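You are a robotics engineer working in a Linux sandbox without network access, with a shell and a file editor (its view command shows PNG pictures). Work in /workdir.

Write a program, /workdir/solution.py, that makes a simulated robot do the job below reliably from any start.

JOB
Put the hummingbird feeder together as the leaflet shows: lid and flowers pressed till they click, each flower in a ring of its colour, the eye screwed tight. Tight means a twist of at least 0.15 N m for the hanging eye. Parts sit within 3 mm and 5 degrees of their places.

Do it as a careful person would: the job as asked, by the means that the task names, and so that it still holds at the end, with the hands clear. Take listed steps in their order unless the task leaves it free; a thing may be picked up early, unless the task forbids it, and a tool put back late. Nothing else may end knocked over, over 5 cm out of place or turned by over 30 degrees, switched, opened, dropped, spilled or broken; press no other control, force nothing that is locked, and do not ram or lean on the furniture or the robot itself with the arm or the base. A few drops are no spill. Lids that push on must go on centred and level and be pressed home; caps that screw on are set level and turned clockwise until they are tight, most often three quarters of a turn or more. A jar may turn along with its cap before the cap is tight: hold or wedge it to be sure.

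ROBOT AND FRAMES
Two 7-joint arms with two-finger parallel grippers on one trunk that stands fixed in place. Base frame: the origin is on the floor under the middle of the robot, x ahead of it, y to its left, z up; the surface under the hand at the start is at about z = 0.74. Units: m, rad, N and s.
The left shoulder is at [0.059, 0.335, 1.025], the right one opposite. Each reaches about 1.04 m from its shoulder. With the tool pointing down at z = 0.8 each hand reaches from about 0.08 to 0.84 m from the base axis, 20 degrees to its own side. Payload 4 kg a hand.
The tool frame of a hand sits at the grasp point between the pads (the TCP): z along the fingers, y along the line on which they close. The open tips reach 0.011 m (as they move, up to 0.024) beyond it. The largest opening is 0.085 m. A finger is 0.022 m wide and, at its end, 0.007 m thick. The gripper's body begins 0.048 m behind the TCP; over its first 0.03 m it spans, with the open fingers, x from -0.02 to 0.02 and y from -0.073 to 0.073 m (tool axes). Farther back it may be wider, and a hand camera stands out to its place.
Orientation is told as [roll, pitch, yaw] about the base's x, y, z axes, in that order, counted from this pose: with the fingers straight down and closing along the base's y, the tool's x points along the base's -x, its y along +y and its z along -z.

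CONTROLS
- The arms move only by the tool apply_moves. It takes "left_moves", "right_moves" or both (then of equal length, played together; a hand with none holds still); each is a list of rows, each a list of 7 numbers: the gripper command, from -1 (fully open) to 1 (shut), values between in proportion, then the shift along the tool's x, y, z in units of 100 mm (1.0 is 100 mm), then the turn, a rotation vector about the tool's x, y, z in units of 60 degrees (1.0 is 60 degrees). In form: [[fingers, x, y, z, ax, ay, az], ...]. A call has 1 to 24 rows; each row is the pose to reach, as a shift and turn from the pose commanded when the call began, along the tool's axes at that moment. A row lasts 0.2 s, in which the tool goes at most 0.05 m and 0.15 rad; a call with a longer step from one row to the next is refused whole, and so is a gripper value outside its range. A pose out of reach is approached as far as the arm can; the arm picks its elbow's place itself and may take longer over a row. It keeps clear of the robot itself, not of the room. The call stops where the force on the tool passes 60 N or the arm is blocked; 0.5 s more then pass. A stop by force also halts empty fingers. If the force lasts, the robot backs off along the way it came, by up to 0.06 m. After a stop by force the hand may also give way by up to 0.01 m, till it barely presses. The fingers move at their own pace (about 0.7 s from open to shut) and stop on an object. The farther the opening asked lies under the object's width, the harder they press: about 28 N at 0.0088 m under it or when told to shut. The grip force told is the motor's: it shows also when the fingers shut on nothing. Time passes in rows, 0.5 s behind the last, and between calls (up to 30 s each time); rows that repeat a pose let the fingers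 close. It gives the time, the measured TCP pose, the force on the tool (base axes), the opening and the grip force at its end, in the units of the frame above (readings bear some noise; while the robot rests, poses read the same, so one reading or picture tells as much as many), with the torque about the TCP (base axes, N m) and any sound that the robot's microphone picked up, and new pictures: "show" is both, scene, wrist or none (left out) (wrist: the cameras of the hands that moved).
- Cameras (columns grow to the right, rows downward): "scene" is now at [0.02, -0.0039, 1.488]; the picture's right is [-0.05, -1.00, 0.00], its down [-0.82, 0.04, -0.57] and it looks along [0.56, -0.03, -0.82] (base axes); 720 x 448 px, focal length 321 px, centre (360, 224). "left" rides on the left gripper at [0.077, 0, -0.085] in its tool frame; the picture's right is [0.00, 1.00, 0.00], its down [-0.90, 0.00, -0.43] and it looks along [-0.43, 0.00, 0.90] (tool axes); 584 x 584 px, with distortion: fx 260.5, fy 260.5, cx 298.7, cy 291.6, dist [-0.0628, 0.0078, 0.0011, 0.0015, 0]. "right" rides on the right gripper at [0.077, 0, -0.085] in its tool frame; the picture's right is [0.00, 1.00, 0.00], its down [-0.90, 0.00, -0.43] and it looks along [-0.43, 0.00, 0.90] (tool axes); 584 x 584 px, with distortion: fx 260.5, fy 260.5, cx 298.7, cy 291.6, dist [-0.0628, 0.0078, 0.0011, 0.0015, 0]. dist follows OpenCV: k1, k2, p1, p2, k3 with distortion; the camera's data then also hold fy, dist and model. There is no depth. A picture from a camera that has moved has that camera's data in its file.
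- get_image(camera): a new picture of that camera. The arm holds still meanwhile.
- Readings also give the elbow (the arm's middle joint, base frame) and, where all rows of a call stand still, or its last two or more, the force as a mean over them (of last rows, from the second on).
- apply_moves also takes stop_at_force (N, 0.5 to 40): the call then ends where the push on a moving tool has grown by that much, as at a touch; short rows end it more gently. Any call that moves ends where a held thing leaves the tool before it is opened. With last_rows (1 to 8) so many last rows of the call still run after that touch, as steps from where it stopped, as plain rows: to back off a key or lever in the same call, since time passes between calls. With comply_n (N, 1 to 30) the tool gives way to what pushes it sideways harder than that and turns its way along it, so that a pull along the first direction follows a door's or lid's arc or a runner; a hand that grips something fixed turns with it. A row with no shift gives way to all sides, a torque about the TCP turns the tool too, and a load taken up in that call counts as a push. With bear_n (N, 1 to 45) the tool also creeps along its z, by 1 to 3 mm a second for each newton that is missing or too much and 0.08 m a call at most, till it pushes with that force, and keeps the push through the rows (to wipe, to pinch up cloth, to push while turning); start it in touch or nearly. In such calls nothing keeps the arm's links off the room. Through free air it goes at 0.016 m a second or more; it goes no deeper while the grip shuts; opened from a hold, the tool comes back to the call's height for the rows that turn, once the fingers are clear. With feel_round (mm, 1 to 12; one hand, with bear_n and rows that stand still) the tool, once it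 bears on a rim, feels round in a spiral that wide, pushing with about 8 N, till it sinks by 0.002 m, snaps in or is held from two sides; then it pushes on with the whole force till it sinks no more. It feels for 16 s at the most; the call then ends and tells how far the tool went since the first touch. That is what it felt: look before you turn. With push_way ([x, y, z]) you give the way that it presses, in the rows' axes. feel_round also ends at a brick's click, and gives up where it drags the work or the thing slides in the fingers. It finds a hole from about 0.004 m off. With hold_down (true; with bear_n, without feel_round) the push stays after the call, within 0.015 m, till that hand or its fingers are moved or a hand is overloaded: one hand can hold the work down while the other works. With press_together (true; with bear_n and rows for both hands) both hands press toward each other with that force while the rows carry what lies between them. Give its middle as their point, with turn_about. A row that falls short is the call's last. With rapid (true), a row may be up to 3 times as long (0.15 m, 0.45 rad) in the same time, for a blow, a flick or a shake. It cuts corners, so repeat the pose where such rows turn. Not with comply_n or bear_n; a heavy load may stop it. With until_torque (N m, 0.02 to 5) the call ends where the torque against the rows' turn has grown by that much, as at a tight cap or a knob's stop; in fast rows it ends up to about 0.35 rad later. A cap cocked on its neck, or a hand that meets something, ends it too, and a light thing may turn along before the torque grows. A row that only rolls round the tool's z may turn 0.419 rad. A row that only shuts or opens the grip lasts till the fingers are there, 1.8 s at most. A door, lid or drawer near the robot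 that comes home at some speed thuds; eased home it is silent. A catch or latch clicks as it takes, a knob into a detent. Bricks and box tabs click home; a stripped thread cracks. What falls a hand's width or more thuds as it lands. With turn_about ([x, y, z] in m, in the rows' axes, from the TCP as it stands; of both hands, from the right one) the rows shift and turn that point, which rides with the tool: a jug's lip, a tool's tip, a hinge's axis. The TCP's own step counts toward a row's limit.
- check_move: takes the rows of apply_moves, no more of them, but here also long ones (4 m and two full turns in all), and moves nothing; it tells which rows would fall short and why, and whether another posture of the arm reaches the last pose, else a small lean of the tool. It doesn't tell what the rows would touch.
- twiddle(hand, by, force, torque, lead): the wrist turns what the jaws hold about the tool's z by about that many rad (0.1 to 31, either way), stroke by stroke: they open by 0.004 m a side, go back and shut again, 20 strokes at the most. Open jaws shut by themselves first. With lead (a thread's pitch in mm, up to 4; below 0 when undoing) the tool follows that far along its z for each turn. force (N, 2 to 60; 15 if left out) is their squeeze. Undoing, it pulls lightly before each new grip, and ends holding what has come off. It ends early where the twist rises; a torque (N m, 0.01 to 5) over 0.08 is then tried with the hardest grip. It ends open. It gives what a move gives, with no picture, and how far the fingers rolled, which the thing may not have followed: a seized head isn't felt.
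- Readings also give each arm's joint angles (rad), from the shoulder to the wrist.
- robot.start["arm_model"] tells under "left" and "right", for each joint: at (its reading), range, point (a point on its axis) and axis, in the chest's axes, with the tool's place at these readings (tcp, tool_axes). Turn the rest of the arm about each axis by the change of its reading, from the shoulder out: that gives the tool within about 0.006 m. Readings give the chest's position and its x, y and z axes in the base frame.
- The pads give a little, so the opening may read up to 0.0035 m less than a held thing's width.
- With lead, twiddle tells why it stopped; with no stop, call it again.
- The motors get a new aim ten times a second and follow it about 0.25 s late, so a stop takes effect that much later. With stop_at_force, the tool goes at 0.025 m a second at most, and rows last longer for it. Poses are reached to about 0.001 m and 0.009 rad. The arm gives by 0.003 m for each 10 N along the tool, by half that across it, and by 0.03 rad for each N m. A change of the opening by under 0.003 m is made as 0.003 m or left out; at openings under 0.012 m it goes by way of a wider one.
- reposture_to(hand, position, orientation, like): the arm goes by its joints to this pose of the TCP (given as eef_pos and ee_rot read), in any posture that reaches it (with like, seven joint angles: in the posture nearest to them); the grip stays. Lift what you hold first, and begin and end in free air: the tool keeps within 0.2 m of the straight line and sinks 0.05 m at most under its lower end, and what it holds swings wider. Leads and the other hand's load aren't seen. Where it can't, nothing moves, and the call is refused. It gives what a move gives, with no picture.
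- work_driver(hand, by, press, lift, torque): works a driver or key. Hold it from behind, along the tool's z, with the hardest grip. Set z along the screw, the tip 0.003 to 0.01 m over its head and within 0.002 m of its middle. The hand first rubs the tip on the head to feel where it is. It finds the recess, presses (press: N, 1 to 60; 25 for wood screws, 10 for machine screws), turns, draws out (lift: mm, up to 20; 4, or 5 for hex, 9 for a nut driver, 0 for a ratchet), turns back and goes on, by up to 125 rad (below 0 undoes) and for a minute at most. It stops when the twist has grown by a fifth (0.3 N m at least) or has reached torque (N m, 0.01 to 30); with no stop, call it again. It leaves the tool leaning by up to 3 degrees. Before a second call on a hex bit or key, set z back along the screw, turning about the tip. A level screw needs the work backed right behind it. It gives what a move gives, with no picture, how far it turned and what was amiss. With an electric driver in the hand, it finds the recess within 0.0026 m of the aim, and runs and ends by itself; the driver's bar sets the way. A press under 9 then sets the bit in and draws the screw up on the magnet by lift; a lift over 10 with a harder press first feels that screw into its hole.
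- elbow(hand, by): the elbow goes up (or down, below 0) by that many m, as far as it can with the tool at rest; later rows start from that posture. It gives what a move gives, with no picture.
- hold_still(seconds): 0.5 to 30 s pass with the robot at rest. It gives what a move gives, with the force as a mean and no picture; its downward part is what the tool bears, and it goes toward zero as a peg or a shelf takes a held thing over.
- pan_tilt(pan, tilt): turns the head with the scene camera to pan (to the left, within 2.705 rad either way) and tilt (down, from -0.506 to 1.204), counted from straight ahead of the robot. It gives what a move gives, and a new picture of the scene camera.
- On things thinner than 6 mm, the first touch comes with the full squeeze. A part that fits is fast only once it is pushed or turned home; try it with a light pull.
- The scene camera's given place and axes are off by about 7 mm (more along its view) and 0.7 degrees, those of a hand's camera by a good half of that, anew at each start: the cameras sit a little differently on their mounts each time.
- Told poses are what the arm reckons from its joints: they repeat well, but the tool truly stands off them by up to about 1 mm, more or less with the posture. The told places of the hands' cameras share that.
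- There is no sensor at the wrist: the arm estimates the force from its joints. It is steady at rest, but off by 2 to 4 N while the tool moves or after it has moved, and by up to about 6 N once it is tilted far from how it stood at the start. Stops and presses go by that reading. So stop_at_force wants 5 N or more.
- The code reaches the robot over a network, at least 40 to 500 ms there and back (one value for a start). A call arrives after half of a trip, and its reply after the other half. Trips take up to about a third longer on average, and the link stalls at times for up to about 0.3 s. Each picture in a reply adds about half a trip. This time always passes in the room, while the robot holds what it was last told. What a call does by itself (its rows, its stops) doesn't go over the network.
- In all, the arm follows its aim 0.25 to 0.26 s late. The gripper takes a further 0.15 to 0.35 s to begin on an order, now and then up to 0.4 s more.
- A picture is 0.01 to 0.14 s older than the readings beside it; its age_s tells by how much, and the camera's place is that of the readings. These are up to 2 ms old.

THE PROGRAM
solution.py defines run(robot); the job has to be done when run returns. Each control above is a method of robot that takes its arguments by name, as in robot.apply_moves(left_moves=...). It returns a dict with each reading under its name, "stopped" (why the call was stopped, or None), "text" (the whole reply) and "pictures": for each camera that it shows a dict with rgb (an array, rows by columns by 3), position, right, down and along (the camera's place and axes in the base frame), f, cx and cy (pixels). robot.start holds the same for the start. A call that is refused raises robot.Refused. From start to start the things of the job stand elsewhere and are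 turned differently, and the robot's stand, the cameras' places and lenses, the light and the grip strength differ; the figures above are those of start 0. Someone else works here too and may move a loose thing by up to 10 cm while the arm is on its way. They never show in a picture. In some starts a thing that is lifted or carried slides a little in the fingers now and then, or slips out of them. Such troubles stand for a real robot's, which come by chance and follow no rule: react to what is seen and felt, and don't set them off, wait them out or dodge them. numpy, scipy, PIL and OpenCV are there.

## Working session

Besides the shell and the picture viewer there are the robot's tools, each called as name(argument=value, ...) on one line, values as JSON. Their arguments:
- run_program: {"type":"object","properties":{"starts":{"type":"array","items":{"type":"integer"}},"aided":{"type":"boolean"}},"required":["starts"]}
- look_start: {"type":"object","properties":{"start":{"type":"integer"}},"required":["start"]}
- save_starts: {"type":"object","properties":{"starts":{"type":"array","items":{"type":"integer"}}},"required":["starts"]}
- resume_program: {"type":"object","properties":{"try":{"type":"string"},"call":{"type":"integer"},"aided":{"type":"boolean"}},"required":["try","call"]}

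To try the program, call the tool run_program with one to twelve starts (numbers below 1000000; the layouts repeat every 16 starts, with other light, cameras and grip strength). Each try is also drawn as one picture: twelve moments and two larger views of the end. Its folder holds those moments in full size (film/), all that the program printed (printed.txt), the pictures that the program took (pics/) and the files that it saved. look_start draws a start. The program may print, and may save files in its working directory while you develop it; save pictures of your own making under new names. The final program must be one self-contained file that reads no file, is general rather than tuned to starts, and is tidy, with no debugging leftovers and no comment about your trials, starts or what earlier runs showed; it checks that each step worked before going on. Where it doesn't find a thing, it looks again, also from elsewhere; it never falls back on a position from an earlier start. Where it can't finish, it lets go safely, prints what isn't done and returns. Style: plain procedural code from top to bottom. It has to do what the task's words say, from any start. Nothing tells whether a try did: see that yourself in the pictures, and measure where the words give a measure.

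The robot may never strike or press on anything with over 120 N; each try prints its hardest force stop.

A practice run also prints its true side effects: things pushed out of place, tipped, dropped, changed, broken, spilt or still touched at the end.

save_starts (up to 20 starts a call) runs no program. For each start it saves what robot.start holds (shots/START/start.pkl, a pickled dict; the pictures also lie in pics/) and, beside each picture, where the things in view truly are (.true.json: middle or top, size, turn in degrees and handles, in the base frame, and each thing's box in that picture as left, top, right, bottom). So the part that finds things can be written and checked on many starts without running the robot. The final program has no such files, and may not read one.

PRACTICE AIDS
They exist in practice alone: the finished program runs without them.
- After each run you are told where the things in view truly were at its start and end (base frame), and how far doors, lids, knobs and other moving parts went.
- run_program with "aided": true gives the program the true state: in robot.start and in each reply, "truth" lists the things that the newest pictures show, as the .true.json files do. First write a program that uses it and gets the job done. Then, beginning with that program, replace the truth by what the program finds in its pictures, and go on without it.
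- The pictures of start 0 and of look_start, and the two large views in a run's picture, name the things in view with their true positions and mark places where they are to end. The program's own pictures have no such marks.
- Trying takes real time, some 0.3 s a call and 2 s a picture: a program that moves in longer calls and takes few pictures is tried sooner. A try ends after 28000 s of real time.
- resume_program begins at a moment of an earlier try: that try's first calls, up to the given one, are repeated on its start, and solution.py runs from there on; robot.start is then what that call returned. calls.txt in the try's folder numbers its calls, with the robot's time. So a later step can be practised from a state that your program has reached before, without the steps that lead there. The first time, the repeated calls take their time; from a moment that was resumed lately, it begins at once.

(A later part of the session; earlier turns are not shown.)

run_program(starts=[1,2,3,4,5,6,7,8], aided=true)

```text
start 1: the program ran to its end; ended at 404 s after 193 calls; force stops 0; side effects: none; picture: runs/031_start1/film.png
truly, at the start (base frame, m): feeder dish middle [0.469, -0.045, 0.8], turned 148.0 degrees; perch ring middle [0.463, -0.291, 0.746], turned -156.0 degrees; spacer tube middle [0.705, -0.129, 0.757], turned -175.0 degrees; ant moat middle [0.683, -0.255, 0.752], turned 85.0 degrees; red feeder lid middle [0.466, 0.231, 0.752], turned 65.0 degrees; yellow feeder flower middle [0.636, -0.021, 0.752], turned -9.0 degrees; white feeder flower middle [0.677, 0.348, 0.752], turned -173.0 degrees; yellow feeder flower middle [0.653, -0.183, 0.752], turned -21.0 degrees; white feeder flower middle [0.616, 0.266, 0.752], turned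 -153.0 degrees; yellow feeder flower middle [0.563, 0.096, 0.752], turned -35.0 degrees; white feeder flower middle [0.684, 0.024, 0.752], turned 155.0 degrees; hanging eye middle [0.68, -0.079, 0.749], turned 69.0 degrees; flower rack middle [0.71, 0.17, 0.748], turned -90.0 degrees
truly, at the end (base frame, m): feeder dish middle [0.469, -0.045, 0.8], turned 148.0 degrees; perch ring middle [0.463, -0.291, 0.746], turned -156.0 degrees; spacer tube middle [0.705, -0.129, 0.757], turned -175.0 degrees; ant moat middle [0.683, -0.255, 0.752], turned 85.0 degrees; red feeder lid middle [0.257, 0.387, 0.752], turned 174.0 degrees; yellow feeder flower middle [0.636, -0.021, 0.752], turned -9.0 degrees; white feeder flower middle [0.677, 0.348, 0.752], turned -173.0 degrees; yellow feeder flower middle [0.653, -0.183, 0.752], turned -21.0 degrees; white feeder flower middle [0.616, 0.266, 0.752], turned -153.0 degrees; yellow feeder flower middle [0.563, 0.096, 0.752], turned -35.0 degrees; white feeder flower middle [0.684, 0.024, 0.752], turned 155.0 degrees; hanging eye middle [0.68, -0.079, 0.749], turned 69.0 degrees; lamp crown middle [0.5, -0.525, 0.776], turned -90.0 degrees; thumb nut middle [0.6, -0.5, 0.747], turned -90.0 degrees
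 as far as the arm can': 'row 1 (row 1: the arm would meet the other arm; short by 0.007 m and 0.0 rad)'}
    #129 272.0 apply l p [0.4385, -0.2739, 0.9264] F [0.0, 0.1, -5.3] w 0.028 28.8   {'left hand out of reach, approached as far as the arm can': 'row 1 (row 1: the arm would meet the other arm; short by 0.007 m and 0.0 rad)'}
While fitting the lid: the left hand fell short.
      REFUSED reposture_to it found no way there; nothing moved {'position': [0.33, 0.09, 1.0], 'like': [-0.16, 0.58, -0.78, 1.62, -0.21, 1.41, 2.09]} [1.073, 0.974, -0.653, 0.805, 1.189, 1.641, -1.794]
    #136 297.8 apply l p [0.3293, 0.0851, 0.7788] F [2.0, -0.6, -0.7] w 0.028 28.7 {'stop_at_force': 6} stopped in row 12 (left hand): FORCE 
== #139 t=302 lid
  survey [('dish', 0.47, -0.04), ('lid', 0.32, 0.08), ('perch', 0.46, -0.29), ('spacer', 0.58, -0.48), ('eye', 0.68, -0.08), ('yellow flower', 0.65, -0.18), ('spacer', 0.7, -0.14), ('moat', 0.68, -0.26), ('yellow flower', 0.56, 0.09), ('white flower', 0.69, 0.02), ('yellow flower', 0.64, -0.02), ('white flower', 0.68, 0.35), ('white flower', 0.62, 0.26), ('white flower', 0.55, 0.47), ('white flower', 0.48, 0.48), ('spacer', 0.67, 0.33)]
   dish at [ 0.4704 -0.0459  0.8   ] tilt 0 turn 0.0 | err [ 1.4 -0.9  0. ] true tilt 0 yaw 148.0
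  examine True dish at [ 0.4704 -0.0459  0.8   ] tilt 0 turn 0.0 | err [ 1.4 -0.9  0. ] true tilt 0 yaw 148.0
  examine True lid at [0.321  0.0789 0.752 ] tilt 0 turn 29.8 | err [ 1.  -1.1  0. ] true tilt 0 yaw 30.0
  pick left b-150 l38
  again lid at [0.3211 0.0789 0.752 ] tilt 0 turn 29.8 | err [ 1.1 -1.1  0. ] true tilt 0 yaw 30.0
  width 0.028
      REFUSED reposture_to it found no way there; nothing moved {'position': [0.31, -0.22, 1.0], 'like': [1.16, 0.9, -0.76, 0.99, 1.18, 1.74, -2.03]} [-0.176, 0.604, -0.791, 1.613, -0.19, 1.407, 2.096]
      REFUSED reposture_to it found no way there; nothing moved {'position': [0.43, -0.23, 1.0], 'like': [1.06, 0.98, -0.71, 0.79, 1.24, 1.67, -1.79]} [-0.176, 0.604, -0.791, 1.613, -0.19, 1.407, 2.096]
    #187 401.4 repos l p [0.3198, 0.3811, 1.0501] F [1.4, 0.2, -1.2] w 0.0 17.6  stopped (left hand): the held thing left the tool {'heard': 'thud'}
While fitting the lid: the left hand was stopped: stopped (left hand): the held thing left the tool; the commanded pose is now the measured one.
Not done: lid, yellow flower, yellow flower, yellow flower, white flower, white flower, white flower, perch, spacer, moat, eye.
cpu 9.489053026 clock 403.9 calls 189

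start 2: the program ran to its end; ended at 1064 s after 493 calls; force stops 0; side effects: none; picture: runs/031_start2/film.png
truly, at the start (base frame, m): feeder dish middle [0.488, -0.02, 0.8], turned -107.0 degrees; perch ring middle [0.367, -0.265, 0.746], turned 99.0 degrees; spacer tube middle [0.642, -0.112, 0.757], turned -8.0 degrees; ant moat middle [0.641, -0.214, 0.752], turned -129.0 degrees; red feeder lid middle [0.546, 0.243, 0.752], turned -26.0 degrees; yellow feeder flower middle [0.684, 0.299, 0.752], turned 151.0 degrees; white feeder flower middle [0.588, 0.103, 0.752], turned -91.0 degrees; yellow feeder flower middle [0.733, 0.063, 0.752], turned -79.0 degrees; white feeder flower middle [0.702, 0.383, 0.752], turned 63.0 degrees; yellow feeder flower middle [0.61, 0.0, 0.752], turned 71.0 degrees; white feeder flower middle [0.67, 0.056, 0.752], turned 147.0 degrees; hanging eye middle [0.76, -0.274, 0.749], turned 128.0 degrees; flower rack middle [0.71, 0.17, 0.748], turned -90.0 degrees
truly, at the end (base frame, m): feeder dish middle [0.531, 0.026, 0.8], turned -72.0 degrees; perch ring middle [0.367, -0.265, 0.746], turned 99.0 degrees; spacer tube middle [0.642, -0.112, 0.757], turned -8.0 degrees; ant moat middle [0.641, -0.214, 0.752], turned -129.0 degrees; red feeder lid middle [0.531, 0.026, 0.778], turned 108.0 degrees; yellow feeder flower middle [0.58, 0.016, 0.777], turned 134.0 degrees; white feeder flower middle [0.482, 0.037, 0.777], turned -3.0 degrees; yellow feeder flower middle [0.516, 0.074, 0.777], turned -151.0 degrees; white feeder flower middle [0.702, 0.383, 0.752], turned 63.0 degrees; yellow feeder flower middle [0.498, -0.011, 0.777], turned 104.0 degrees; white feeder flower middle [0.311,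 0.007, 0.752], turned -178.0 degrees; hanging eye middle [0.76, -0.274, 0.749], turned 128.0 degrees; lamp crown middle [0.5, -0.525, 0.776], turned -90.0 degrees; thumb nut middle [0.6, -0.5, 0.747], turned -90.0 degrees
': 6} stopped in row 2 (left hand): FORCE 
== #374 t=790 white flower
  survey [('perch', 0.37, -0.26), ('spacer', 0.49, -0.44), ('eye', 0.76, -0.28), ('spacer', 0.64, -0.11), ('moat', 0.64, -0.22), ('white flower', 0.7, 0.38), ('white flower', 0.46, 0.01), ('spacer', 0.69, 0.37)]
     match white flower 0.923 tilt 0 z 0.7651
     match eye 0.728 tilt 0 z 0.7778
  examine True white flower at [0.4569 0.0188 0.7776] tilt 0 turn 0.0 | err [-0.1 -1.2  0.6] true tilt 0 yaw -48.0
  pick right b0 l20
  again white flower at [0.4575 0.02   0.7776] tilt 0 turn 0.0 | err [ 0.5 -0.   0.6] true tilt 0 yaw -48.0
  width 0.026
  held white flower at [ 0.4856 -0.0602  0.8916] tilt 0 turn 87.3 | err [-0.4 -0.2  0.6] true tilt 3 yaw 39.0 moved [-0.9 -0.1  0. ]
While fitting the white flower: too few of the lid's ports are in view.
    #426 914.0 apply r p [0.3656, -0.0819, 0.8087] F [0.6, -0.2, 1.2] w 0.026 40.0 {'stop_at_force': 6} stopped in row 7 (right hand): FORCE 
    #427 915.2 apply r p [0.3655, -0.0824, 0.8084] F [0.6, -0.9, 2.6] w 0.026 40.0 {'stop_at_force': 6} stopped in row 2 (right hand): FORCE 
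== #430 t=920 white flower
  survey [('perch', 0.37, -0.27), ('white flower', 0.38, 0.02), ('white flower', 0.35, -0.07), ('eye', 0.76, -0.28), ('spacer', 0.64, -0.11), ('moat', 0.64, -0.22), ('spacer', 0.7, 0.37), ('white flower', 0.7, 0.38)]
     match white flower 0.628 tilt 90 z 0.7648
     match eye 0.287 tilt 108 z 0.7662
  examine False white flower at [0.3843 0.0241 0.7525] tilt 0 turn 0.0 | err [72.3 17.1  0.5] true tilt 180 yaw -177.0
     match white flower 0.923 tilt 0 z 0.7671
     match eye 0.659 tilt 108 z 0.7697
  examine True white flower at [ 0.3596 -0.0791  0.7796] tilt 0 turn 0.0 | err [ 1.6 -1.1  0.6] true tilt 16 yaw 99.0
  pick right b45 l0
  again white flower at [ 0.3597 -0.0792  0.7796] tilt 0 turn 0.0 | err [ 1.7 -1.2  0.6] true tilt 16 yaw 99.0
  width 0.0268
  held white flower at [ 0.2769 -0.0429  0.8942] tilt 0 turn -32.2 | err [ 0.9 -1.9  2.2] true tilt 15 yaw 67.0 moved [-0.5  0.1  0. ]
While fitting the white flower: too few of the lid's ports are in view.
    #484 1049.9 apply r p [0.48, 0.039, 0.8084] F [1.1, 1.5, -2.8] w 0.0268 39.7 {'stop_at_force': 6} stopped in row 7 (right hand): FORCE 
    #485 1051.2 apply r p [0.48, 0.0393, 0.8076] F [1.0, 0.6, -3.0] w 0.0268 39.9 {'stop_at_force': 6} stopped in row 3 (right hand): FORCE 
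Not done: white flower, white flower, perch, spacer, moat, eye.
cpu 41.81162312 clock 1064.4 calls 490

start 3: the program ran to its end; ended at 1249 s after 621 calls; force stops 0; side effects: none; picture: runs/031_start3/film.png
truly, at the start (base frame, m): feeder dish middle [0.508, 0.119, 0.8], turned -80.0 degrees; perch ring middle [0.463, -0.171, 0.746], turned 65.0 degrees; spacer tube middle [0.68, 0.153, 0.757], turned 29.0 degrees; ant moat middle [0.671, -0.199, 0.752], turned 154.0 degrees; red feeder lid middle [0.408, 0.312, 0.752], turned -16.0 degrees; yellow feeder flower middle [0.682, 0.008, 0.752], turned -43.0 degrees; white feeder flower middle [0.796, 0.271, 0.752], turned -105.0 degrees; yellow feeder flower middle [0.627, 0.281, 0.752], turned -79.0 degrees; white feeder flower middle [0.707, 0.105, 0.752], turned -168.0 degrees; yellow feeder flower middle [0.627, 0.137, 0.752], turned 81.0 degrees; white feeder flower middle [0.636, 0.088, 0.752], turned -150.0 degrees; hanging eye middle [0.73, -0.283, 0.749], turned 154.0 degrees; flower rack middle [0.71, 0.27, 0.748], turned -90.0 degrees
truly, at the end (base frame, m): feeder dish middle [0.532, 0.098, 0.8], turned -104.0 degrees; perch ring middle [0.533, 0.098, 0.782], turned 168.0 degrees; ant moat middle [0.532, 0.098, 0.837], turned 146.0 degrees; red feeder lid middle [0.532, 0.098, 0.778], turned -69.0 degrees; yellow feeder flower middle [0.563, 0.137, 0.777], turned -172.0 degrees; white feeder flower middle [0.581, 0.09, 0.777], turned 84.0 degrees; yellow feeder flower middle [0.55, 0.051, 0.777], turned -148.0 degrees; white feeder flower middle [0.514, 0.145, 0.777], turned 108.0 degrees; yellow feeder flower middle [0.482, 0.106, 0.777], turned 162.0 degrees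; white feeder flower middle [0.5, 0.059, 0.777], turned -8.0 degrees; hanging eye middle [0.532, 0.098, 0.872], turned 174.0 degrees; lamp crown middle [0.5, -0.425, 0.776], turned -90.0 degrees; lamp tank middle [0.55, -0.62, 0.831], turned -90.0 degrees; thumb nut middle [0.6, -0.4, 0.747], turned -90.0 degrees; thumb nut middle [0.6, -0.47, 0.747], turned -90.0 degrees
 moat at [ 0.671  -0.1971  0.752 ] tilt 0 turn 0.0 | err [-0.   1.9  0. ] true tilt 0 yaw 154.0
  width 0.0559
  held moat at [0.3983 0.1177 0.9021] tilt 0 turn 16.1 | err [-0.7  0.7  0.1] true tilt 1 yaw 171.0 moved [0.1 0.5 0. ]
  aim right b1 l38 lid at [0.5086 0.1199 0.778 ] tilt 0 turn -43.6 | err [-0.4  0.9  0. ] true tilt 0 yaw -44.0
    #477 947.1 apply r p [0.5003, 0.1198, 0.8558] F [0.3, 1.4, 0.3] w 0.0559 25.8 {'stop_at_force': 7} stopped in row 11 (right hand): FORCE 
  thread above 0.6
     round 2 moat at [0.5087 0.1205 0.8381] tilt 0 turn 16.3 | err [-0.3  1.5  1.1] true tilt 0 yaw 171.0
The moat is in place.
== #486 t=959 eye
     match eye 0.892 tilt 108 z 0.7400
  examine True eye at [ 0.7296 -0.2826  0.75  ] tilt 108 turn 151.6 | err [-0.4  0.4  1. ] true tilt 108 yaw 154.0
  pick right b-118 l0
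  again eye at [ 0.7293 -0.2836  0.75  ] tilt 108 turn 151.6 | err [-0.7 -0.6  1. ] true tilt 108 yaw 154.0
  width 0.026
  held eye at [0.4902 0.0454 0.8941] tilt 0 turn -103.8 | err [-0.8  1.4 -0.9] true tilt 2 yaw -104.0 moved [0. 0. 0.]
  aim left b76 l0 lid at [0.5072 0.1182 0.778 ] tilt 0 turn -44.0 | err [-1.8 -0.8  0. ] true tilt 0 yaw -44.0
    #526 1034.1 apply l p [0.5073, 0.1183, 0.9081] F [-0.5, 0.4, 1.1] w 0.006 25.2 {'stop_at_force': 7} stopped in row 4 (left hand): FORCE 
    #527 1051.3 apply l p [0.5078, 0.1136, 0.9041] F [2.2, -0.1, 6.8] w 0.006 25.4 {'bear_n': 8, 'feel_round': 4}  {'the left tool went since the first touch': [0.0003, -0.0045, -0.0038]}
    #528 1052.5 apply l p [0.5081, 0.1134, 0.904] F [-0.8, -0.3, 1.3] w 0.006 24.9 {'stop_at_force': 7} stopped in row 2 (left hand): FORCE 
  thread above -0.6
    #605 1219.2 apply l p [0.5109, 0.1124, 0.8969] F [3.2, 0.1, 1.2] w 0.0069 25.6 {'until_torque': 0.45} stopped in row 8 (left hand): the torque grew by the amount asked 
     roll 3.14 [0.5109 0.1124 0.8969] [3.2, 0.1, 1.2] [-0.32, -0.23, 0.51] 0.0069 stopped in row 8 (left hand): the torque grew by the amount asked; the commanded pose is now the measured one
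    #606 1223.2 apply l p [0.5125, 0.1171, 0.8969] F [0.7, 2.5, 1.5] w 0.0 19.0 {'until_torque': 0.45} stopped in row 15 (left hand): the held thing left the tool 
     roll 2.13 [0.5125 0.1171 0.8969] [0.7, 2.5, 1.5] [0.03, -0.04, -0.05] 0.0 stopped in row 15 (left hand): the held thing left the tool; the commanded pose is now the measured one
The eye was tight after 6.2 turns.
The eye is in place.
The feeder is complete.
cpu 33.272006851 clock 1249.4 calls 616

start 4: the program ran to its end; ended at 1526 s after 664 calls; force stops 0; side effects: none; picture: runs/031_start4/film.png
truly, at the start (base frame, m): feeder dish middle [0.5, -0.03, 0.8], turned 115.0 degrees; perch ring middle [0.56, -0.287, 0.746], turned 174.0 degrees; spacer tube middle [0.773, -0.4, 0.757], turned -82.0 degrees; ant moat middle [0.763, -0.17, 0.752], turned 51.0 degrees; red feeder lid middle [0.408, 0.244, 0.752], turned -110.0 degrees; yellow feeder flower middle [0.798, 0.193, 0.752], turned 21.0 degrees; white feeder flower middle [0.635, 0.057, 0.752], turned -21.0 degrees; yellow feeder flower middle [0.718, -0.027, 0.752], turned -91.0 degrees; white feeder flower middle [0.778, -0.076, 0.752], turned -56.0 degrees; yellow feeder flower middle [0.699, 0.353, 0.752], turned -40.0 degrees; white feeder flower middle [0.599, 0.253, 0.752], turned -163.0 degrees; hanging eye middle [0.683, -0.096, 0.749], turned 91.0 degrees; flower rack middle [0.71, 0.17, 0.748], turned -90.0 degrees; lamp crown middle [0.5, -0.525, 0.776], turned -90.0 degrees; thumb nut middle [0.6, -0.5, 0.747], turned -90.0 degrees
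truly, at the end (base frame, m): feeder dish middle [0.543, 0.047, 0.8], turned 112.0 degrees; perch ring middle [0.545, 0.047, 0.782], turned -109.0 degrees; ant moat middle [0.544, 0.047, 0.837], turned 62.0 degrees; red feeder lid middle [0.543, 0.047, 0.778], turned 11.0 degrees; yellow feeder flower middle [0.51, 0.085, 0.777], turned -42.0 degrees; white feeder flower middle [0.494, 0.038, 0.777], turned 171.0 degrees; yellow feeder flower middle [0.527, 0.0, 0.777], turned 12.0 degrees; white feeder flower middle [0.559, 0.095, 0.777], turned -134.0 degrees; yellow feeder flower middle [0.592, 0.057, 0.777], turned -28.0 degrees; white feeder flower middle [0.576, 0.01, 0.777], turned 148.0 degrees; hanging eye middle [0.543, 0.047, 0.873], turned 128.0 degrees; lamp crown middle [0.5, -0.525, 0.776], turned -90.0 degrees; thumb nut middle [0.6, -0.5, 0.747], turned -90.0 degrees
amine True moat at [ 0.7628 -0.1701  0.752 ] tilt 0 turn 0.0 | err [-0.2 -0.1  0. ] true tilt 0 yaw 51.0
  pick right b-15 l38
  again moat at [ 0.763 -0.169  0.752] tilt 0 turn 0.0 | err [0. 1. 0.] true tilt 0 yaw 51.0
  width 0.0561
  held moat at [0.4322 0.0471 0.9013] tilt 0 turn 14.6 | err [ 0.2  0.1 -0.7] true tilt 0 yaw 66.0 moved [-0.5  0.3  0. ]
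  aim right b0 l38 lid at [0.5411 0.0463 0.778 ] tilt 0 turn 14.5 | err [ 1.1 -0.7  0. ] true tilt 0 yaw 15.0
  thread above -0.5
     round 2 moat at [0.5408 0.0461 0.8388] tilt 0 turn 14.6 | err [-0.2 -0.9  1.8] true tilt 0 yaw 66.0
The moat is in place.
== #530 t=1195 eye
     match eye 0.903 tilt 108 z 0.7400
  examine True eye at [ 0.6827 -0.0967  0.75  ] tilt 108 turn 91.3 | err [-0.3 -0.7  1. ] true tilt 108 yaw 91.0
  pick right b-178 l0
  again eye at [ 0.6829 -0.0961  0.75  ] tilt 108 turn 91.3 | err [-0.1 -0.1  1. ] true tilt 108 yaw 91.0
  width 0.0258
      REFUSED reposture_to it found no way there; nothing moved {'position': [0.55, -0.06, 1.08], 'like': [-0.28, 0.56, -0.75, 1.34, -0.3, 1.14, -1.82]} [0.133, 0.881, -0.709, 0.789, 0.525, 1.609, 2.557]
  held eye at [0.4634 0.0468 0.8954] tilt 0 turn 179.5 | err [-0.6 -0.2 -0.6] true tilt 0 yaw 180.0 moved [0. 0. 0.]
  aim left b0 l0 lid at [0.5396 0.046  0.778 ] tilt 0 turn 14.9 | err [-0.4 -1.   0. ] true tilt 0 yaw 15.0
    #574 1302.7 apply l p [0.539, 0.0467, 0.905] F [0.7, 0.4, 1.3] w 0.0054 21.8 {'stop_at_force': 7} stopped in row 5 (left hand): FORCE 
  thread above 0.4
    #579 1316.6 apply r p [0.5232, -0.014, 0.8131] F [0.8, 1.0, 1.3] w 0.0 12.8 {'stop_at_force': 7} stopped in row 6 (right hand): FORCE 
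    #651 1494.8 apply l p [0.5408, 0.0477, 0.8986] F [4.7, 1.6, 1.2] w 0.0061 22.0 {'until_torque': 0.45} stopped in row 6 (left hand): the torque grew by the amount asked 
     roll 3.14 [0.5408 0.0477 0.8986] [4.7, 1.6, 1.2] [0.08, 0.37, 0.04] 0.0061 stopped in row 6 (left hand): the torque grew by the amount asked; the commanded pose is now the measured one
    #652 1496.3 apply l p [0.5418, 0.0474, 0.8986] F [6.0, 3.4, 0.1] w 0.0061 22.4 {'until_torque': 0.45} stopped in row 3 (left hand): the torque grew by the amount asked 
     roll 2.41 [0.5418 0.0474 0.8986] [6.0, 3.4, 0.1] [-0.08, 0.4, 0.11] 0.0061 stopped in row 3 (left hand): the torque grew by the amount asked; the commanded pose is now the measured one
The eye was tight after 6.1 turns.
The eye is in place.
The feeder is complete.
cpu 37.025122872 clock 1525.4 calls 662

start 5: the program ran to its end; ended at 1759 s after 770 calls; force stops 0; side effects: hurr nut1 was pushed out of place; picture: runs/031_start5/film.png
truly, at the start (base frame, m): feeder dish middle [0.455, 0.044, 0.8], turned 113.0 degrees; perch ring middle [0.559, -0.199, 0.746], turned 69.0 degrees; spacer tube middle [0.577, -0.017, 0.757], turned -80.0 degrees; ant moat middle [0.774, -0.243, 0.752], turned 5.0 degrees; red feeder lid middle [0.531, 0.253, 0.752], turned -170.0 degrees; yellow feeder flower middle [0.669, 0.071, 0.752], turned 84.0 degrees; white feeder flower middle [0.758, 0.143, 0.752], turned -109.0 degrees; yellow feeder flower middle [0.796, 0.368, 0.752], turned -124.0 degrees; white feeder flower middle [0.614, 0.095, 0.752], turned 76.0 degrees; yellow feeder flower middle [0.681, 0.233, 0.757], turned -92.0 degrees; white feeder flower middle [0.76, -0.065, 0.752], turned 25.0 degrees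; hanging eye middle [0.645, -0.021, 0.749], turned 122.0 degrees; lamp crown middle [0.5, -0.425, 0.776], turned -90.0 degrees; thumb nut middle [0.6, -0.4, 0.747], turned -90.0 degrees; thumb nut middle [0.6, -0.47, 0.747], turned -90.0 degrees; sooty cracked globe middle [0.71, -0.46, 0.795], turned -90.0 degrees
truly, at the end (base frame, m): feeder dish middle [0.453, 0.047, 0.8], turned 105.0 degrees; perch ring middle [0.453, 0.046, 0.782], turned 171.0 degrees; ant moat middle [0.453, 0.047, 0.837], turned -5.0 degrees; red feeder lid middle [0.453, 0.047, 0.778], turned -68.0 degrees; yellow feeder flower middle [0.484, 0.086, 0.777], turned -35.0 degrees; white feeder flower middle [0.502, 0.039, 0.777], turned 92.0 degrees; yellow feeder flower middle [0.796, 0.368, 0.752], turned -124.0 degrees; white feeder flower middle [0.422, 0.007, 0.777], turned 113.0 degrees; yellow feeder flower middle [0.403, 0.054, 0.777], turned -86.0 degrees; white feeder flower middle [0.434, 0.093, 0.777], turned -73.0 degrees; hanging eye middle [0.453, 0.047, 0.873], turned 121.0 degrees; lamp crown middle [0.5, -0.425, 0.776], turned -90.0 degrees; lamp tank middle [0.55, -0.62, 0.831], turned -90.0 degrees; thumb nut middle [0.606, -0.474, 0.747], turned -86.0 degrees
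at [ 0.6444 -0.0222  0.75  ] tilt 108 turn 122.5 | err [-0.6 -1.2  1. ] true tilt 108 yaw 122.0
  pick left b-147 l0
  again eye at [ 0.6436 -0.0208  0.75  ] tilt 108 turn 122.5 | err [-1.4  0.2  1. ] true tilt 108 yaw 122.0
  width 0.0258
      REFUSED reposture_to it found no way there; nothing moved {'position': [0.55, 0.06, 1.09], 'like': [-0.28, 0.56, -0.75, 1.34, -0.3, 1.14, -1.82]} [0.442, 0.819, -0.337, 0.801, 0.244, 1.559, 1.892]
      REFUSED reposture_to it found no way there; nothing moved {'position': [0.53, 0.04, 1.0], 'like': [0.55, 0.79, -0.34, 0.85, 0.24, 1.53, 2.38]} [-0.415, 0.805, -0.675, 1.651, -0.951, 0.962, 0.562]
      REFUSED reposture_to it found no way there; nothing moved {'position': [0.53, 0.04, 1.0], 'like': [0.55, 0.79, -0.34, 0.85, 0.24, 1.53, 2.38]} [-0.415, 0.805, -0.675, 1.651, -0.951, 0.962, 0.562]
      REFUSED reposture_to it found no way there; nothing moved {'position': [0.53, 0.04, 1.0], 'like': [0.55, 0.79, -0.34, 0.85, 0.24, 1.53, 2.38]} [-0.415, 0.805, -0.675, 1.651, -0.951, 0.962, 0.562]
      REFUSED reposture_to it found no way there; nothing moved {'position': [0.53, 0.04, 1.0], 'like': [0.55, 0.79, -0.34, 0.85, 0.24, 1.53, 2.38]} [-0.415, 0.805, -0.675, 1.651, -0.951, 0.962, 0.562]
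  held eye at [0.5343 0.044  0.8944] tilt 0 turn -177.8 | err [ 0.3 -0.  -2.6] true tilt 0 yaw -178.0 moved [0. 0. 0.]
  aim right b-178 l0 lid at [0.4576 0.0423 0.778 ] tilt 0 turn 61.8 | err [ 0.6 -0.7  0. ] true tilt 0 yaw -58.0
  thread above -1.6
    #675 1557.8 apply l p [0.4877, 0.0973, 0.8126] F [2.6, 1.5, -1.0] w 0.0 21.3 {'stop_at_force': 7} stopped in row 6 (left hand): FORCE 
    #753 1732.9 apply r p [0.4553, 0.044, 0.8958] F [-1.0, -0.6, 2.3] w 0.0061 30.8 {'until_torque': 0.45} stopped in row 8 (right hand): the torque grew by the amount asked 
     roll 3.14 [0.4553 0.044  0.8958] [-1.0, -0.6, 2.3] [0.01, 0.04, -0.13] 0.0061 stopped in row 8 (right hand): the torque grew by the amount asked; the commanded pose is now the measured one
    #754 1734.2 apply r p [0.4541, 0.0454, 0.8959] F [-2.0, 0.9, 2.4] w 0.0061 30.9 {'until_torque': 0.45} stopped in row 3 (right hand): the torque grew by the amount asked 
     roll 2.24 [0.4541 0.0454 0.8959] [-2.0, 0.9, 2.4] [-0.23, 0.05, -0.21] 0.0061 stopped in row 3 (right hand): the torque grew by the amount asked; the commanded pose is now the measured one
The eye was tight after 6.1 turns.
The eye is in place.
The feeder is complete.
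cpu 48.459644424 clock 1758.9 calls 764

start 6: the program ran to its end; ended at 1171 s after 538 calls; force stops 0; side effects: none; picture: runs/031_start6/film.png
truly, at the start (base frame, m): feeder dish middle [0.466, 0.143, 0.8], turned -137.0 degrees; perch ring middle [0.513, -0.079, 0.746], turned -92.0 degrees; spacer tube middle [0.732, 0.066, 0.757], turned 161.0 degrees; ant moat middle [0.751, -0.203, 0.752], turned -64.0 degrees; red feeder lid middle [0.509, 0.418, 0.752], turned -138.0 degrees; yellow feeder flower middle [0.604, 0.56, 0.752], turned -179.0 degrees; white feeder flower middle [0.685, 0.202, 0.752], turned 156.0 degrees; yellow feeder flower middle [0.772, 0.184, 0.752], turned -93.0 degrees; white feeder flower middle [0.787, 0.139, 0.752], turned -82.0 degrees; yellow feeder flower middle [0.757, 0.01, 0.752], turned 141.0 degrees; white feeder flower middle [0.724, 0.147, 0.752], turned -132.0 degrees; hanging eye middle [0.625, 0.131, 0.749], turned -45.0 degrees; flower rack middle [0.71, 0.37, 0.748], turned -90.0 degrees; lamp crown middle [0.5, -0.325, 0.776], turned -90.0 degrees; thumb nut middle [0.6, -0.3, 0.747], turned -90.0 degrees; leaflet middle [0.929, 0.16, 0.873], turned -90.0 degrees
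truly, at the end (base frame, m): feeder dish middle [0.419, 0.171, 0.8], turned -20.0 degrees; perch ring middle [0.513, -0.079, 0.746], turned -92.0 degrees; spacer tube middle [0.732, 0.066, 0.757], turned 161.0 degrees; ant moat middle [0.751, -0.203, 0.752], turned -64.0 degrees; red feeder lid middle [0.419, 0.171, 0.778], turned 87.0 degrees; yellow feeder flower middle [0.422, 0.221, 0.777], turned -92.0 degrees; white feeder flower middle [0.382, 0.193, 0.783], turned 123.0 degrees; yellow feeder flower middle [0.375, 0.148, 0.777], turned -21.0 degrees; white feeder flower middle [0.36, 0.0, 0.752], turned 21.0 degrees; yellow feeder flower middle [0.461, 0.143, 0.777], turned -42.0 degrees; white feeder flower middle [0.464, 0.193, 0.777], turned 70.0 degrees; hanging eye middle [0.625, 0.131, 0.749], turned -45.0 degrees; lamp crown middle [0.5, -0.325, 0.776], turned -90.0 degrees; lamp tank middle [0.55, -0.52, 0.831], turned -90.0 degrees; clear globe middle [0.505, -0.69, 0.795], turned -90.0 degrees; thumb nut middle [0.6, -0.37, 0.747], turned -90.0 degrees
 flower at [0.4849 0.1295 0.8938] tilt 0 turn 146.1 | err [ 1.9  0.5 -0.2] true tilt 2 yaw -177.0 moved [ 2.4  0.1 -0. ]
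  aim left b146 l0 lid at [0.4192 0.1728 0.778 ] tilt 0 turn -33.5 | err [1.2 0.8 0. ] true tilt 0 yaw 86.0
    #509 1108.6 apply l p [0.3751, 0.2014, 0.8349] F [0.5, 0.2, 1.8] w 0.0255 22.9 {'stop_at_force': 7} stopped in row 19 (left hand): FORCE 
    #510 1109.8 apply l p [0.3751, 0.2018, 0.8345] F [1.4, 0.7, 1.7] w 0.0255 22.6 {'stop_at_force': 7} stopped in row 2 (left hand): FORCE 
    #511 1110.9 apply l p [0.3747, 0.2014, 0.8343] F [1.4, 0.7, 2.6] w 0.0255 22.9 {'stop_at_force': 7} stopped in row 2 (left hand): FORCE 
    #512 1114.8 apply l p [0.3733, 0.2015, 0.8252] F [1.0, -0.1, 2.4] w 0.0255 22.6 {'bear_n': 8, 'feel_round': 4} stopped in row 4 (left hand): it sank and bears again, or is held from two sides {'the left tool went since the first touch': [-0.0017, -0.0004, -0.0089]}
    #513 1116.0 apply l p [0.3734, 0.2015, 0.8247] F [0.5, -0.9, 1.2] w 0.0255 22.7 {'stop_at_force': 7} stopped in row 2 (left hand): FORCE 
  thread above 21.7
  held white flower at [0.4853 0.1308 0.8934] tilt 0 turn 146.6 | err [ 1.3  0.8 -0.6] true tilt 1 yaw -177.0 moved [-0.4  0.1  0. ]
  aim left b146 l0 lid at [0.4198 0.1721 0.778 ] tilt 0 turn -33.3 | err [0.8 1.1 0. ] true tilt 0 yaw 87.0
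    #520 1129.5 apply l p [0.3749, 0.2, 0.8343] F [-0.9, 2.4, 3.8] w 0.0255 22.6 {'stop_at_force': 7} stopped in row 19 (left hand): FORCE 
    #521 1130.8 apply l p [0.3754, 0.2002, 0.8346] F [-0.4, 2.1, 4.3] w 0.0255 23.1 {'stop_at_force': 7} stopped in row 2 (left hand): FORCE 
    #522 1132.0 apply l p [0.3751, 0.2005, 0.8346] F [-0.7, 1.7, 4.0] w 0.0255 23.1 {'stop_at_force': 7} stopped in row 2 (left hand): FORCE 
    #523 1136.2 apply l p [0.372, 0.1999, 0.8242] F [1.0, 0.4, 0.5] w 0.0255 22.4 {'bear_n': 8, 'feel_round': 4} stopped in row 4 (left hand): it sank and bears again, or is held from two sides {'the left tool went since the first touch': [-0.0029, -0.0002, -0.0102]}
    #524 1137.4 apply l p [0.3721, 0.2, 0.8236] F [1.6, -0.9, -0.6] w 0.0255 22.9 {'stop_at_force': 7} stopped in row 2 (left hand): FORCE 
  thread above 20.6
While fitting the white flower: the white flower doesn't go into its seat.
    #530 1157.9 apply l p [0.3622, -0.0007, 0.7782] F [1.0, -0.6, 1.3] w 0.0255 22.6 {'stop_at_force': 6} stopped in row 12 (left hand): FORCE 
Not done: white flower, white flower, perch, spacer, moat, eye.
cpu 37.66371105 clock 1170.7 calls 535

start 7: the program ran to its end; ended at 1064 s after 487 calls; force stops 0; side effects: hurr nut1 was pushed out of place; picture: runs/031_start7/film.png
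truly, at the start (base frame, m): feeder dish middle [0.555, -0.04, 0.8], turned -90.0 degrees; perch ring middle [0.382, -0.26, 0.746], turned 113.0 degrees; spacer tube middle [0.755, -0.145, 0.757], turned 150.0 degrees; ant moat middle [0.695, 0.037, 0.752], turned -13.0 degrees; red feeder lid middle [0.376, 0.124, 0.752], turned 2.0 degrees; yellow feeder flower middle [0.781, 0.058, 0.752], turned -83.0 degrees; white feeder flower middle [0.677, -0.056, 0.752], turned 116.0 degrees; yellow feeder flower middle [0.52, 0.115, 0.752], turned -107.0 degrees; white feeder flower middle [0.593, 0.095, 0.752], turned 87.0 degrees; yellow feeder flower middle [0.696, 0.277, 0.752], turned 16.0 degrees; white feeder flower middle [0.704, -0.122, 0.752], turned -179.0 degrees; hanging eye middle [0.731, -0.251, 0.749], turned -167.0 degrees; flower rack middle [0.71, 0.17, 0.748], turned -90.0 degrees
truly, at the end (base frame, m): feeder dish middle [0.56, -0.044, 0.8], turned -89.0 degrees; perch ring middle [0.382, -0.26, 0.746], turned 113.0 degrees; spacer tube middle [0.755, -0.145, 0.757], turned 150.0 degrees; ant moat middle [0.695, 0.037, 0.752], turned -13.0 degrees; red feeder lid middle [0.56, -0.044, 0.778], turned 151.0 degrees; yellow feeder flower middle [0.517, -0.019, 0.777], turned -98.0 degrees; white feeder flower middle [0.677, -0.056, 0.752], turned 116.0 degrees; yellow feeder flower middle [0.561, -0.094, 0.777], turned -15.0 degrees; white feeder flower middle [0.593, 0.095, 0.752], turned 87.0 degrees; yellow feeder flower middle [0.603, -0.018, 0.777], turned 47.0 degrees; white feeder flower middle [0.704, -0.122, 0.752], turned -179.0 degrees; hanging eye middle [0.731, -0.251, 0.749], turned -167.0 degrees; lamp crown middle [0.5, -0.525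, 0.776], turned -90.0 degrees
7495] tilt 53 turn -179.2 | err [  40.1 -409.9  -27.5] true tilt 0 yaw -15.0
  pick right b-89 l53
  again yellow flower at [ 0.6008 -0.5035  0.7495] tilt 53 turn -179.2 | err [  39.8 -409.5  -27.5] true tilt 0 yaw -15.0
  width 0.0255
  held yellow flower at [ 0.4949 -0.0833  0.8929] tilt 0 turn -59.3 | err [-66.1  10.7 115.9] true tilt 0 yaw -15.0 moved [0.5 0.5 0. ]
While fitting the yellow flower: no seat is free for the yellow flower.
    #372 808.1 apply r p [0.4001, 0.0002, 0.7742] F [0.3, 0.5, 0.3] w 0.0255 44.2 {'stop_at_force': 6} stopped in row 12 (right hand): FORCE 
== #375 t=813 yellow flower
  survey [('perch', 0.38, -0.26), ('spacer', 0.5, -0.44), ('white flower', 0.68, -0.05), ('white flower', 0.7, -0.12), ('eye', 0.73, -0.25), ('spacer', 0.75, -0.15), ('spacer', 0.71, -0.24), ('white flower', 0.59, 0.09), ('moat', 0.69, 0.04), ('white flower', 0.44, 0.47), ('yellow flower', 0.4, -0.02), ('spacer', 0.69, -0.11)]
     match yellow flower 0.941 tilt 180 z 0.7470
     match white flower 0.870 tilt 53 z 0.7400
     match eye 0.898 tilt 0 z 0.7400
  examine False yellow flower at [ 0.3959 -0.0163  0.7525] tilt 0 turn 0.0 | err [-121.1    2.7  -24.5] true tilt 0 yaw -98.0
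  survey [('perch', 0.38, -0.26), ('white flower', 0.68, -0.05), ('white flower', 0.7, -0.12), ('eye', 0.73, -0.25), ('spacer', 0.75, -0.15), ('white flower', 0.59, 0.09), ('moat', 0.69, 0.04), ('white flower', 0.52, 0.47), ('white flower', 0.44, 0.47), ('spacer', 0.42, 0.48), ('yellow flower', 0.4, -0.02)]
  survey [('perch', 0.38, -0.26), ('yellow flower', 0.4, -0.02), ('yellow flower', 0.6, -0.57), ('white flower', 0.67, -0.05), ('white flower', 0.7, -0.12), ('eye', 0.73, -0.25), ('spacer', 0.76, -0.15), ('moat', 0.69, 0.04), ('white flower', 0.74, 0.47), ('white flower', 0.6, 0.46), ('white flower', 0.59, 0.09), ('white flower', 0.48, 0.46), ('white flower', 0.67, 0.46)]
     match yellow flower 0.871 tilt 53 z 0.7400
     match white flower 0.825 tilt 53 z 0.7445
     match eye 0.846 tilt 0 z 0.7400
  examine True yellow flower at [ 0.5991 -0.5735  0.7495] tilt 53 turn 165.4 | err [  38.1 -479.5  -27.5] true tilt 0 yaw -15.0
  pick right b75 l-14
  again yellow flower at [ 0.601  -0.5714  0.7495] tilt 53 turn 165.4 | err [  40.  -477.4  -27.5] true tilt 0 yaw -15.0
While fitting the yellow flower: the right hand didn't get the yellow flower.
Not done: yellow flower, white flower, white flower, white flower, perch, spacer, moat, eye.
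cpu 40.137819348 clock 1063.8 calls 481

start 8: the program ran to its end; ended at 1339 s after 657 calls; force stops 0; side effects: none; picture: runs/031_start8/film.png
truly, at the start (base frame, m): feeder dish middle [0.529, -0.051, 0.8], turned -92.0 degrees; perch ring middle [0.525, -0.3, 0.746], turned -97.0 degrees; spacer tube middle [0.721, -0.264, 0.757], turned 94.0 degrees; ant moat middle [0.704, -0.375, 0.752], turned 118.0 degrees; red feeder lid middle [0.434, 0.133, 0.752], turned 167.0 degrees; yellow feeder flower middle [0.731, 0.312, 0.752], turned -4.0 degrees; white feeder flower middle [0.688, -0.038, 0.752], turned -165.0 degrees; yellow feeder flower middle [0.815, 0.213, 0.752], turned 110.0 degrees; white feeder flower middle [0.767, -0.136, 0.752], turned 163.0 degrees; yellow feeder flower middle [0.686, 0.051, 0.752], turned 60.0 degrees; white feeder flower middle [0.61, 0.224, 0.752], turned -26.0 degrees; hanging eye middle [0.699, -0.16, 0.749], turned -105.0 degrees; flower rack middle [0.71, 0.17, 0.748], turned -90.0 degrees; lamp crown middle [0.5, -0.525, 0.776], turned -90.0 degrees; thumb nut middle [0.6, -0.5, 0.747], turned -90.0 degrees
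truly, at the end (base frame, m): feeder dish middle [0.552, -0.054, 0.8], turned -110.0 degrees; perch ring middle [0.552, -0.054, 0.782], turned 146.0 degrees; ant moat middle [0.551, -0.053, 0.837], turned 114.0 degrees; red feeder lid middle [0.552, -0.054, 0.778], turned -94.0 degrees; yellow feeder flower middle [0.548, -0.104, 0.777], turned -83.0 degrees; white feeder flower middle [0.507, -0.076, 0.777], turned -170.0 degrees; yellow feeder flower middle [0.596, -0.032, 0.777], turned -44.0 degrees; white feeder flower middle [0.555, -0.004, 0.777], turned 114.0 degrees; yellow feeder flower middle [0.51, -0.026, 0.777], turned 116.0 degrees; white feeder flower middle [0.593, -0.082, 0.777], turned 0.0 degrees; hanging eye middle [0.552, -0.054, 0.872], turned -17.0 degrees; lamp crown middle [0.5, -0.525, 0.776], turned -90.0 degrees; thumb nut middle [0.6, -0.5, 0.747], turned -90.0 degrees
rue tilt 0 yaw 132.0 moved [-0.  -0.4  0. ]
  aim right b-16 l38 lid at [ 0.5341 -0.0542  0.778 ] tilt 0 turn 43.7 | err [-0.9  0.8  0. ] true tilt 0 yaw -76.0
    #494 974.9 apply r p [0.5264, -0.0516, 0.8558] F [0.5, -1.7, 1.9] w 0.0555 28.6 {'stop_at_force': 7} stopped in row 11 (right hand): FORCE 
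  thread above 0.3
     round 2 moat at [ 0.534  -0.0543  0.8371] tilt 0 turn 13.6 | err [-1.  -0.3  0.1] true tilt 0 yaw 131.0
The moat is in place.
== #503 t=994 eye
     match eye 0.892 tilt 108 z 0.7400
  examine True eye at [ 0.699  -0.1607  0.75  ] tilt 108 turn -104.4 | err [ 0.  -0.7  1. ] true tilt 108 yaw -105.0
  pick right b-14 l17
  again eye at [ 0.7   -0.161  0.75 ] tilt 108 turn -104.4 | err [ 1. -1.  1.] true tilt 108 yaw -105.0
  width 0.026
  held eye at [ 0.4932 -0.1199  0.8945] tilt 0 turn -121.3 | err [-0.8  0.1 -2.5] true tilt 1 yaw -121.0 moved [0. 0. 0.]
  aim left b58 l0 lid at [ 0.5357 -0.0561  0.778 ] tilt 0 turn 43.5 | err [ 0.7 -1.1  0. ] true tilt 0 yaw -76.0
    #546 1070.8 apply l p [0.5361, -0.0565, 0.9062] F [-0.2, 0.5, 0.7] w 0.0059 28.4 {'stop_at_force': 7} stopped in row 5 (left hand): FORCE 
    #547 1088.0 apply l p [0.5376, -0.0557, 0.906] F [0.8, -0.3, 7.9] w 0.0059 28.0 {'bear_n': 8, 'feel_round': 4}  {'the left tool went since the first touch': [0.0015, 0.0006, -0.0001]}
    #548 1089.4 apply l p [0.5372, -0.0555, 0.9061] F [-0.7, 0.1, 0.6] w 0.0059 28.3 {'stop_at_force': 7} stopped in row 3 (left hand): FORCE 
  thread above 1.5
    #553 1100.9 apply r p [0.5498, -0.1169, 0.8124] F [0.3, 1.5, 2.9] w 0.0 19.0 {'stop_at_force': 7} stopped in row 6 (right hand): FORCE 
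    #644 1311.2 apply l p [0.5419, -0.0536, 0.8984] F [3.1, 1.2, -1.5] w 0.0065 28.2 {'until_torque': 0.45} stopped in row 10 (left hand): the torque grew by the amount asked 
     roll 3.14 [ 0.5419 -0.0536  0.8984] [3.1, 1.2, -1.5] [-0.08, -0.06, 0.07] 0.0065 stopped in row 10 (left hand): the torque grew by the amount asked; the commanded pose is now the measured one
    #645 1312.4 apply l p [0.5445, -0.0538, 0.8985] F [3.8, -0.2, -0.9] w 0.0071 28.3 {'until_torque': 0.45} stopped in row 3 (left hand): the torque grew by the amount asked 
     roll 1.95 [ 0.5445 -0.0538  0.8985] [3.8, -0.2, -0.9] [-0.35, 0.15, 0.35] 0.0071 stopped in row 3 (left hand): the torque grew by the amount asked; the commanded pose is now the measured one
The eye was tight after 7.7 turns.
The eye is in place.
The feeder is complete.
cpu 35.18341905 clock 1338.9 calls 655
```

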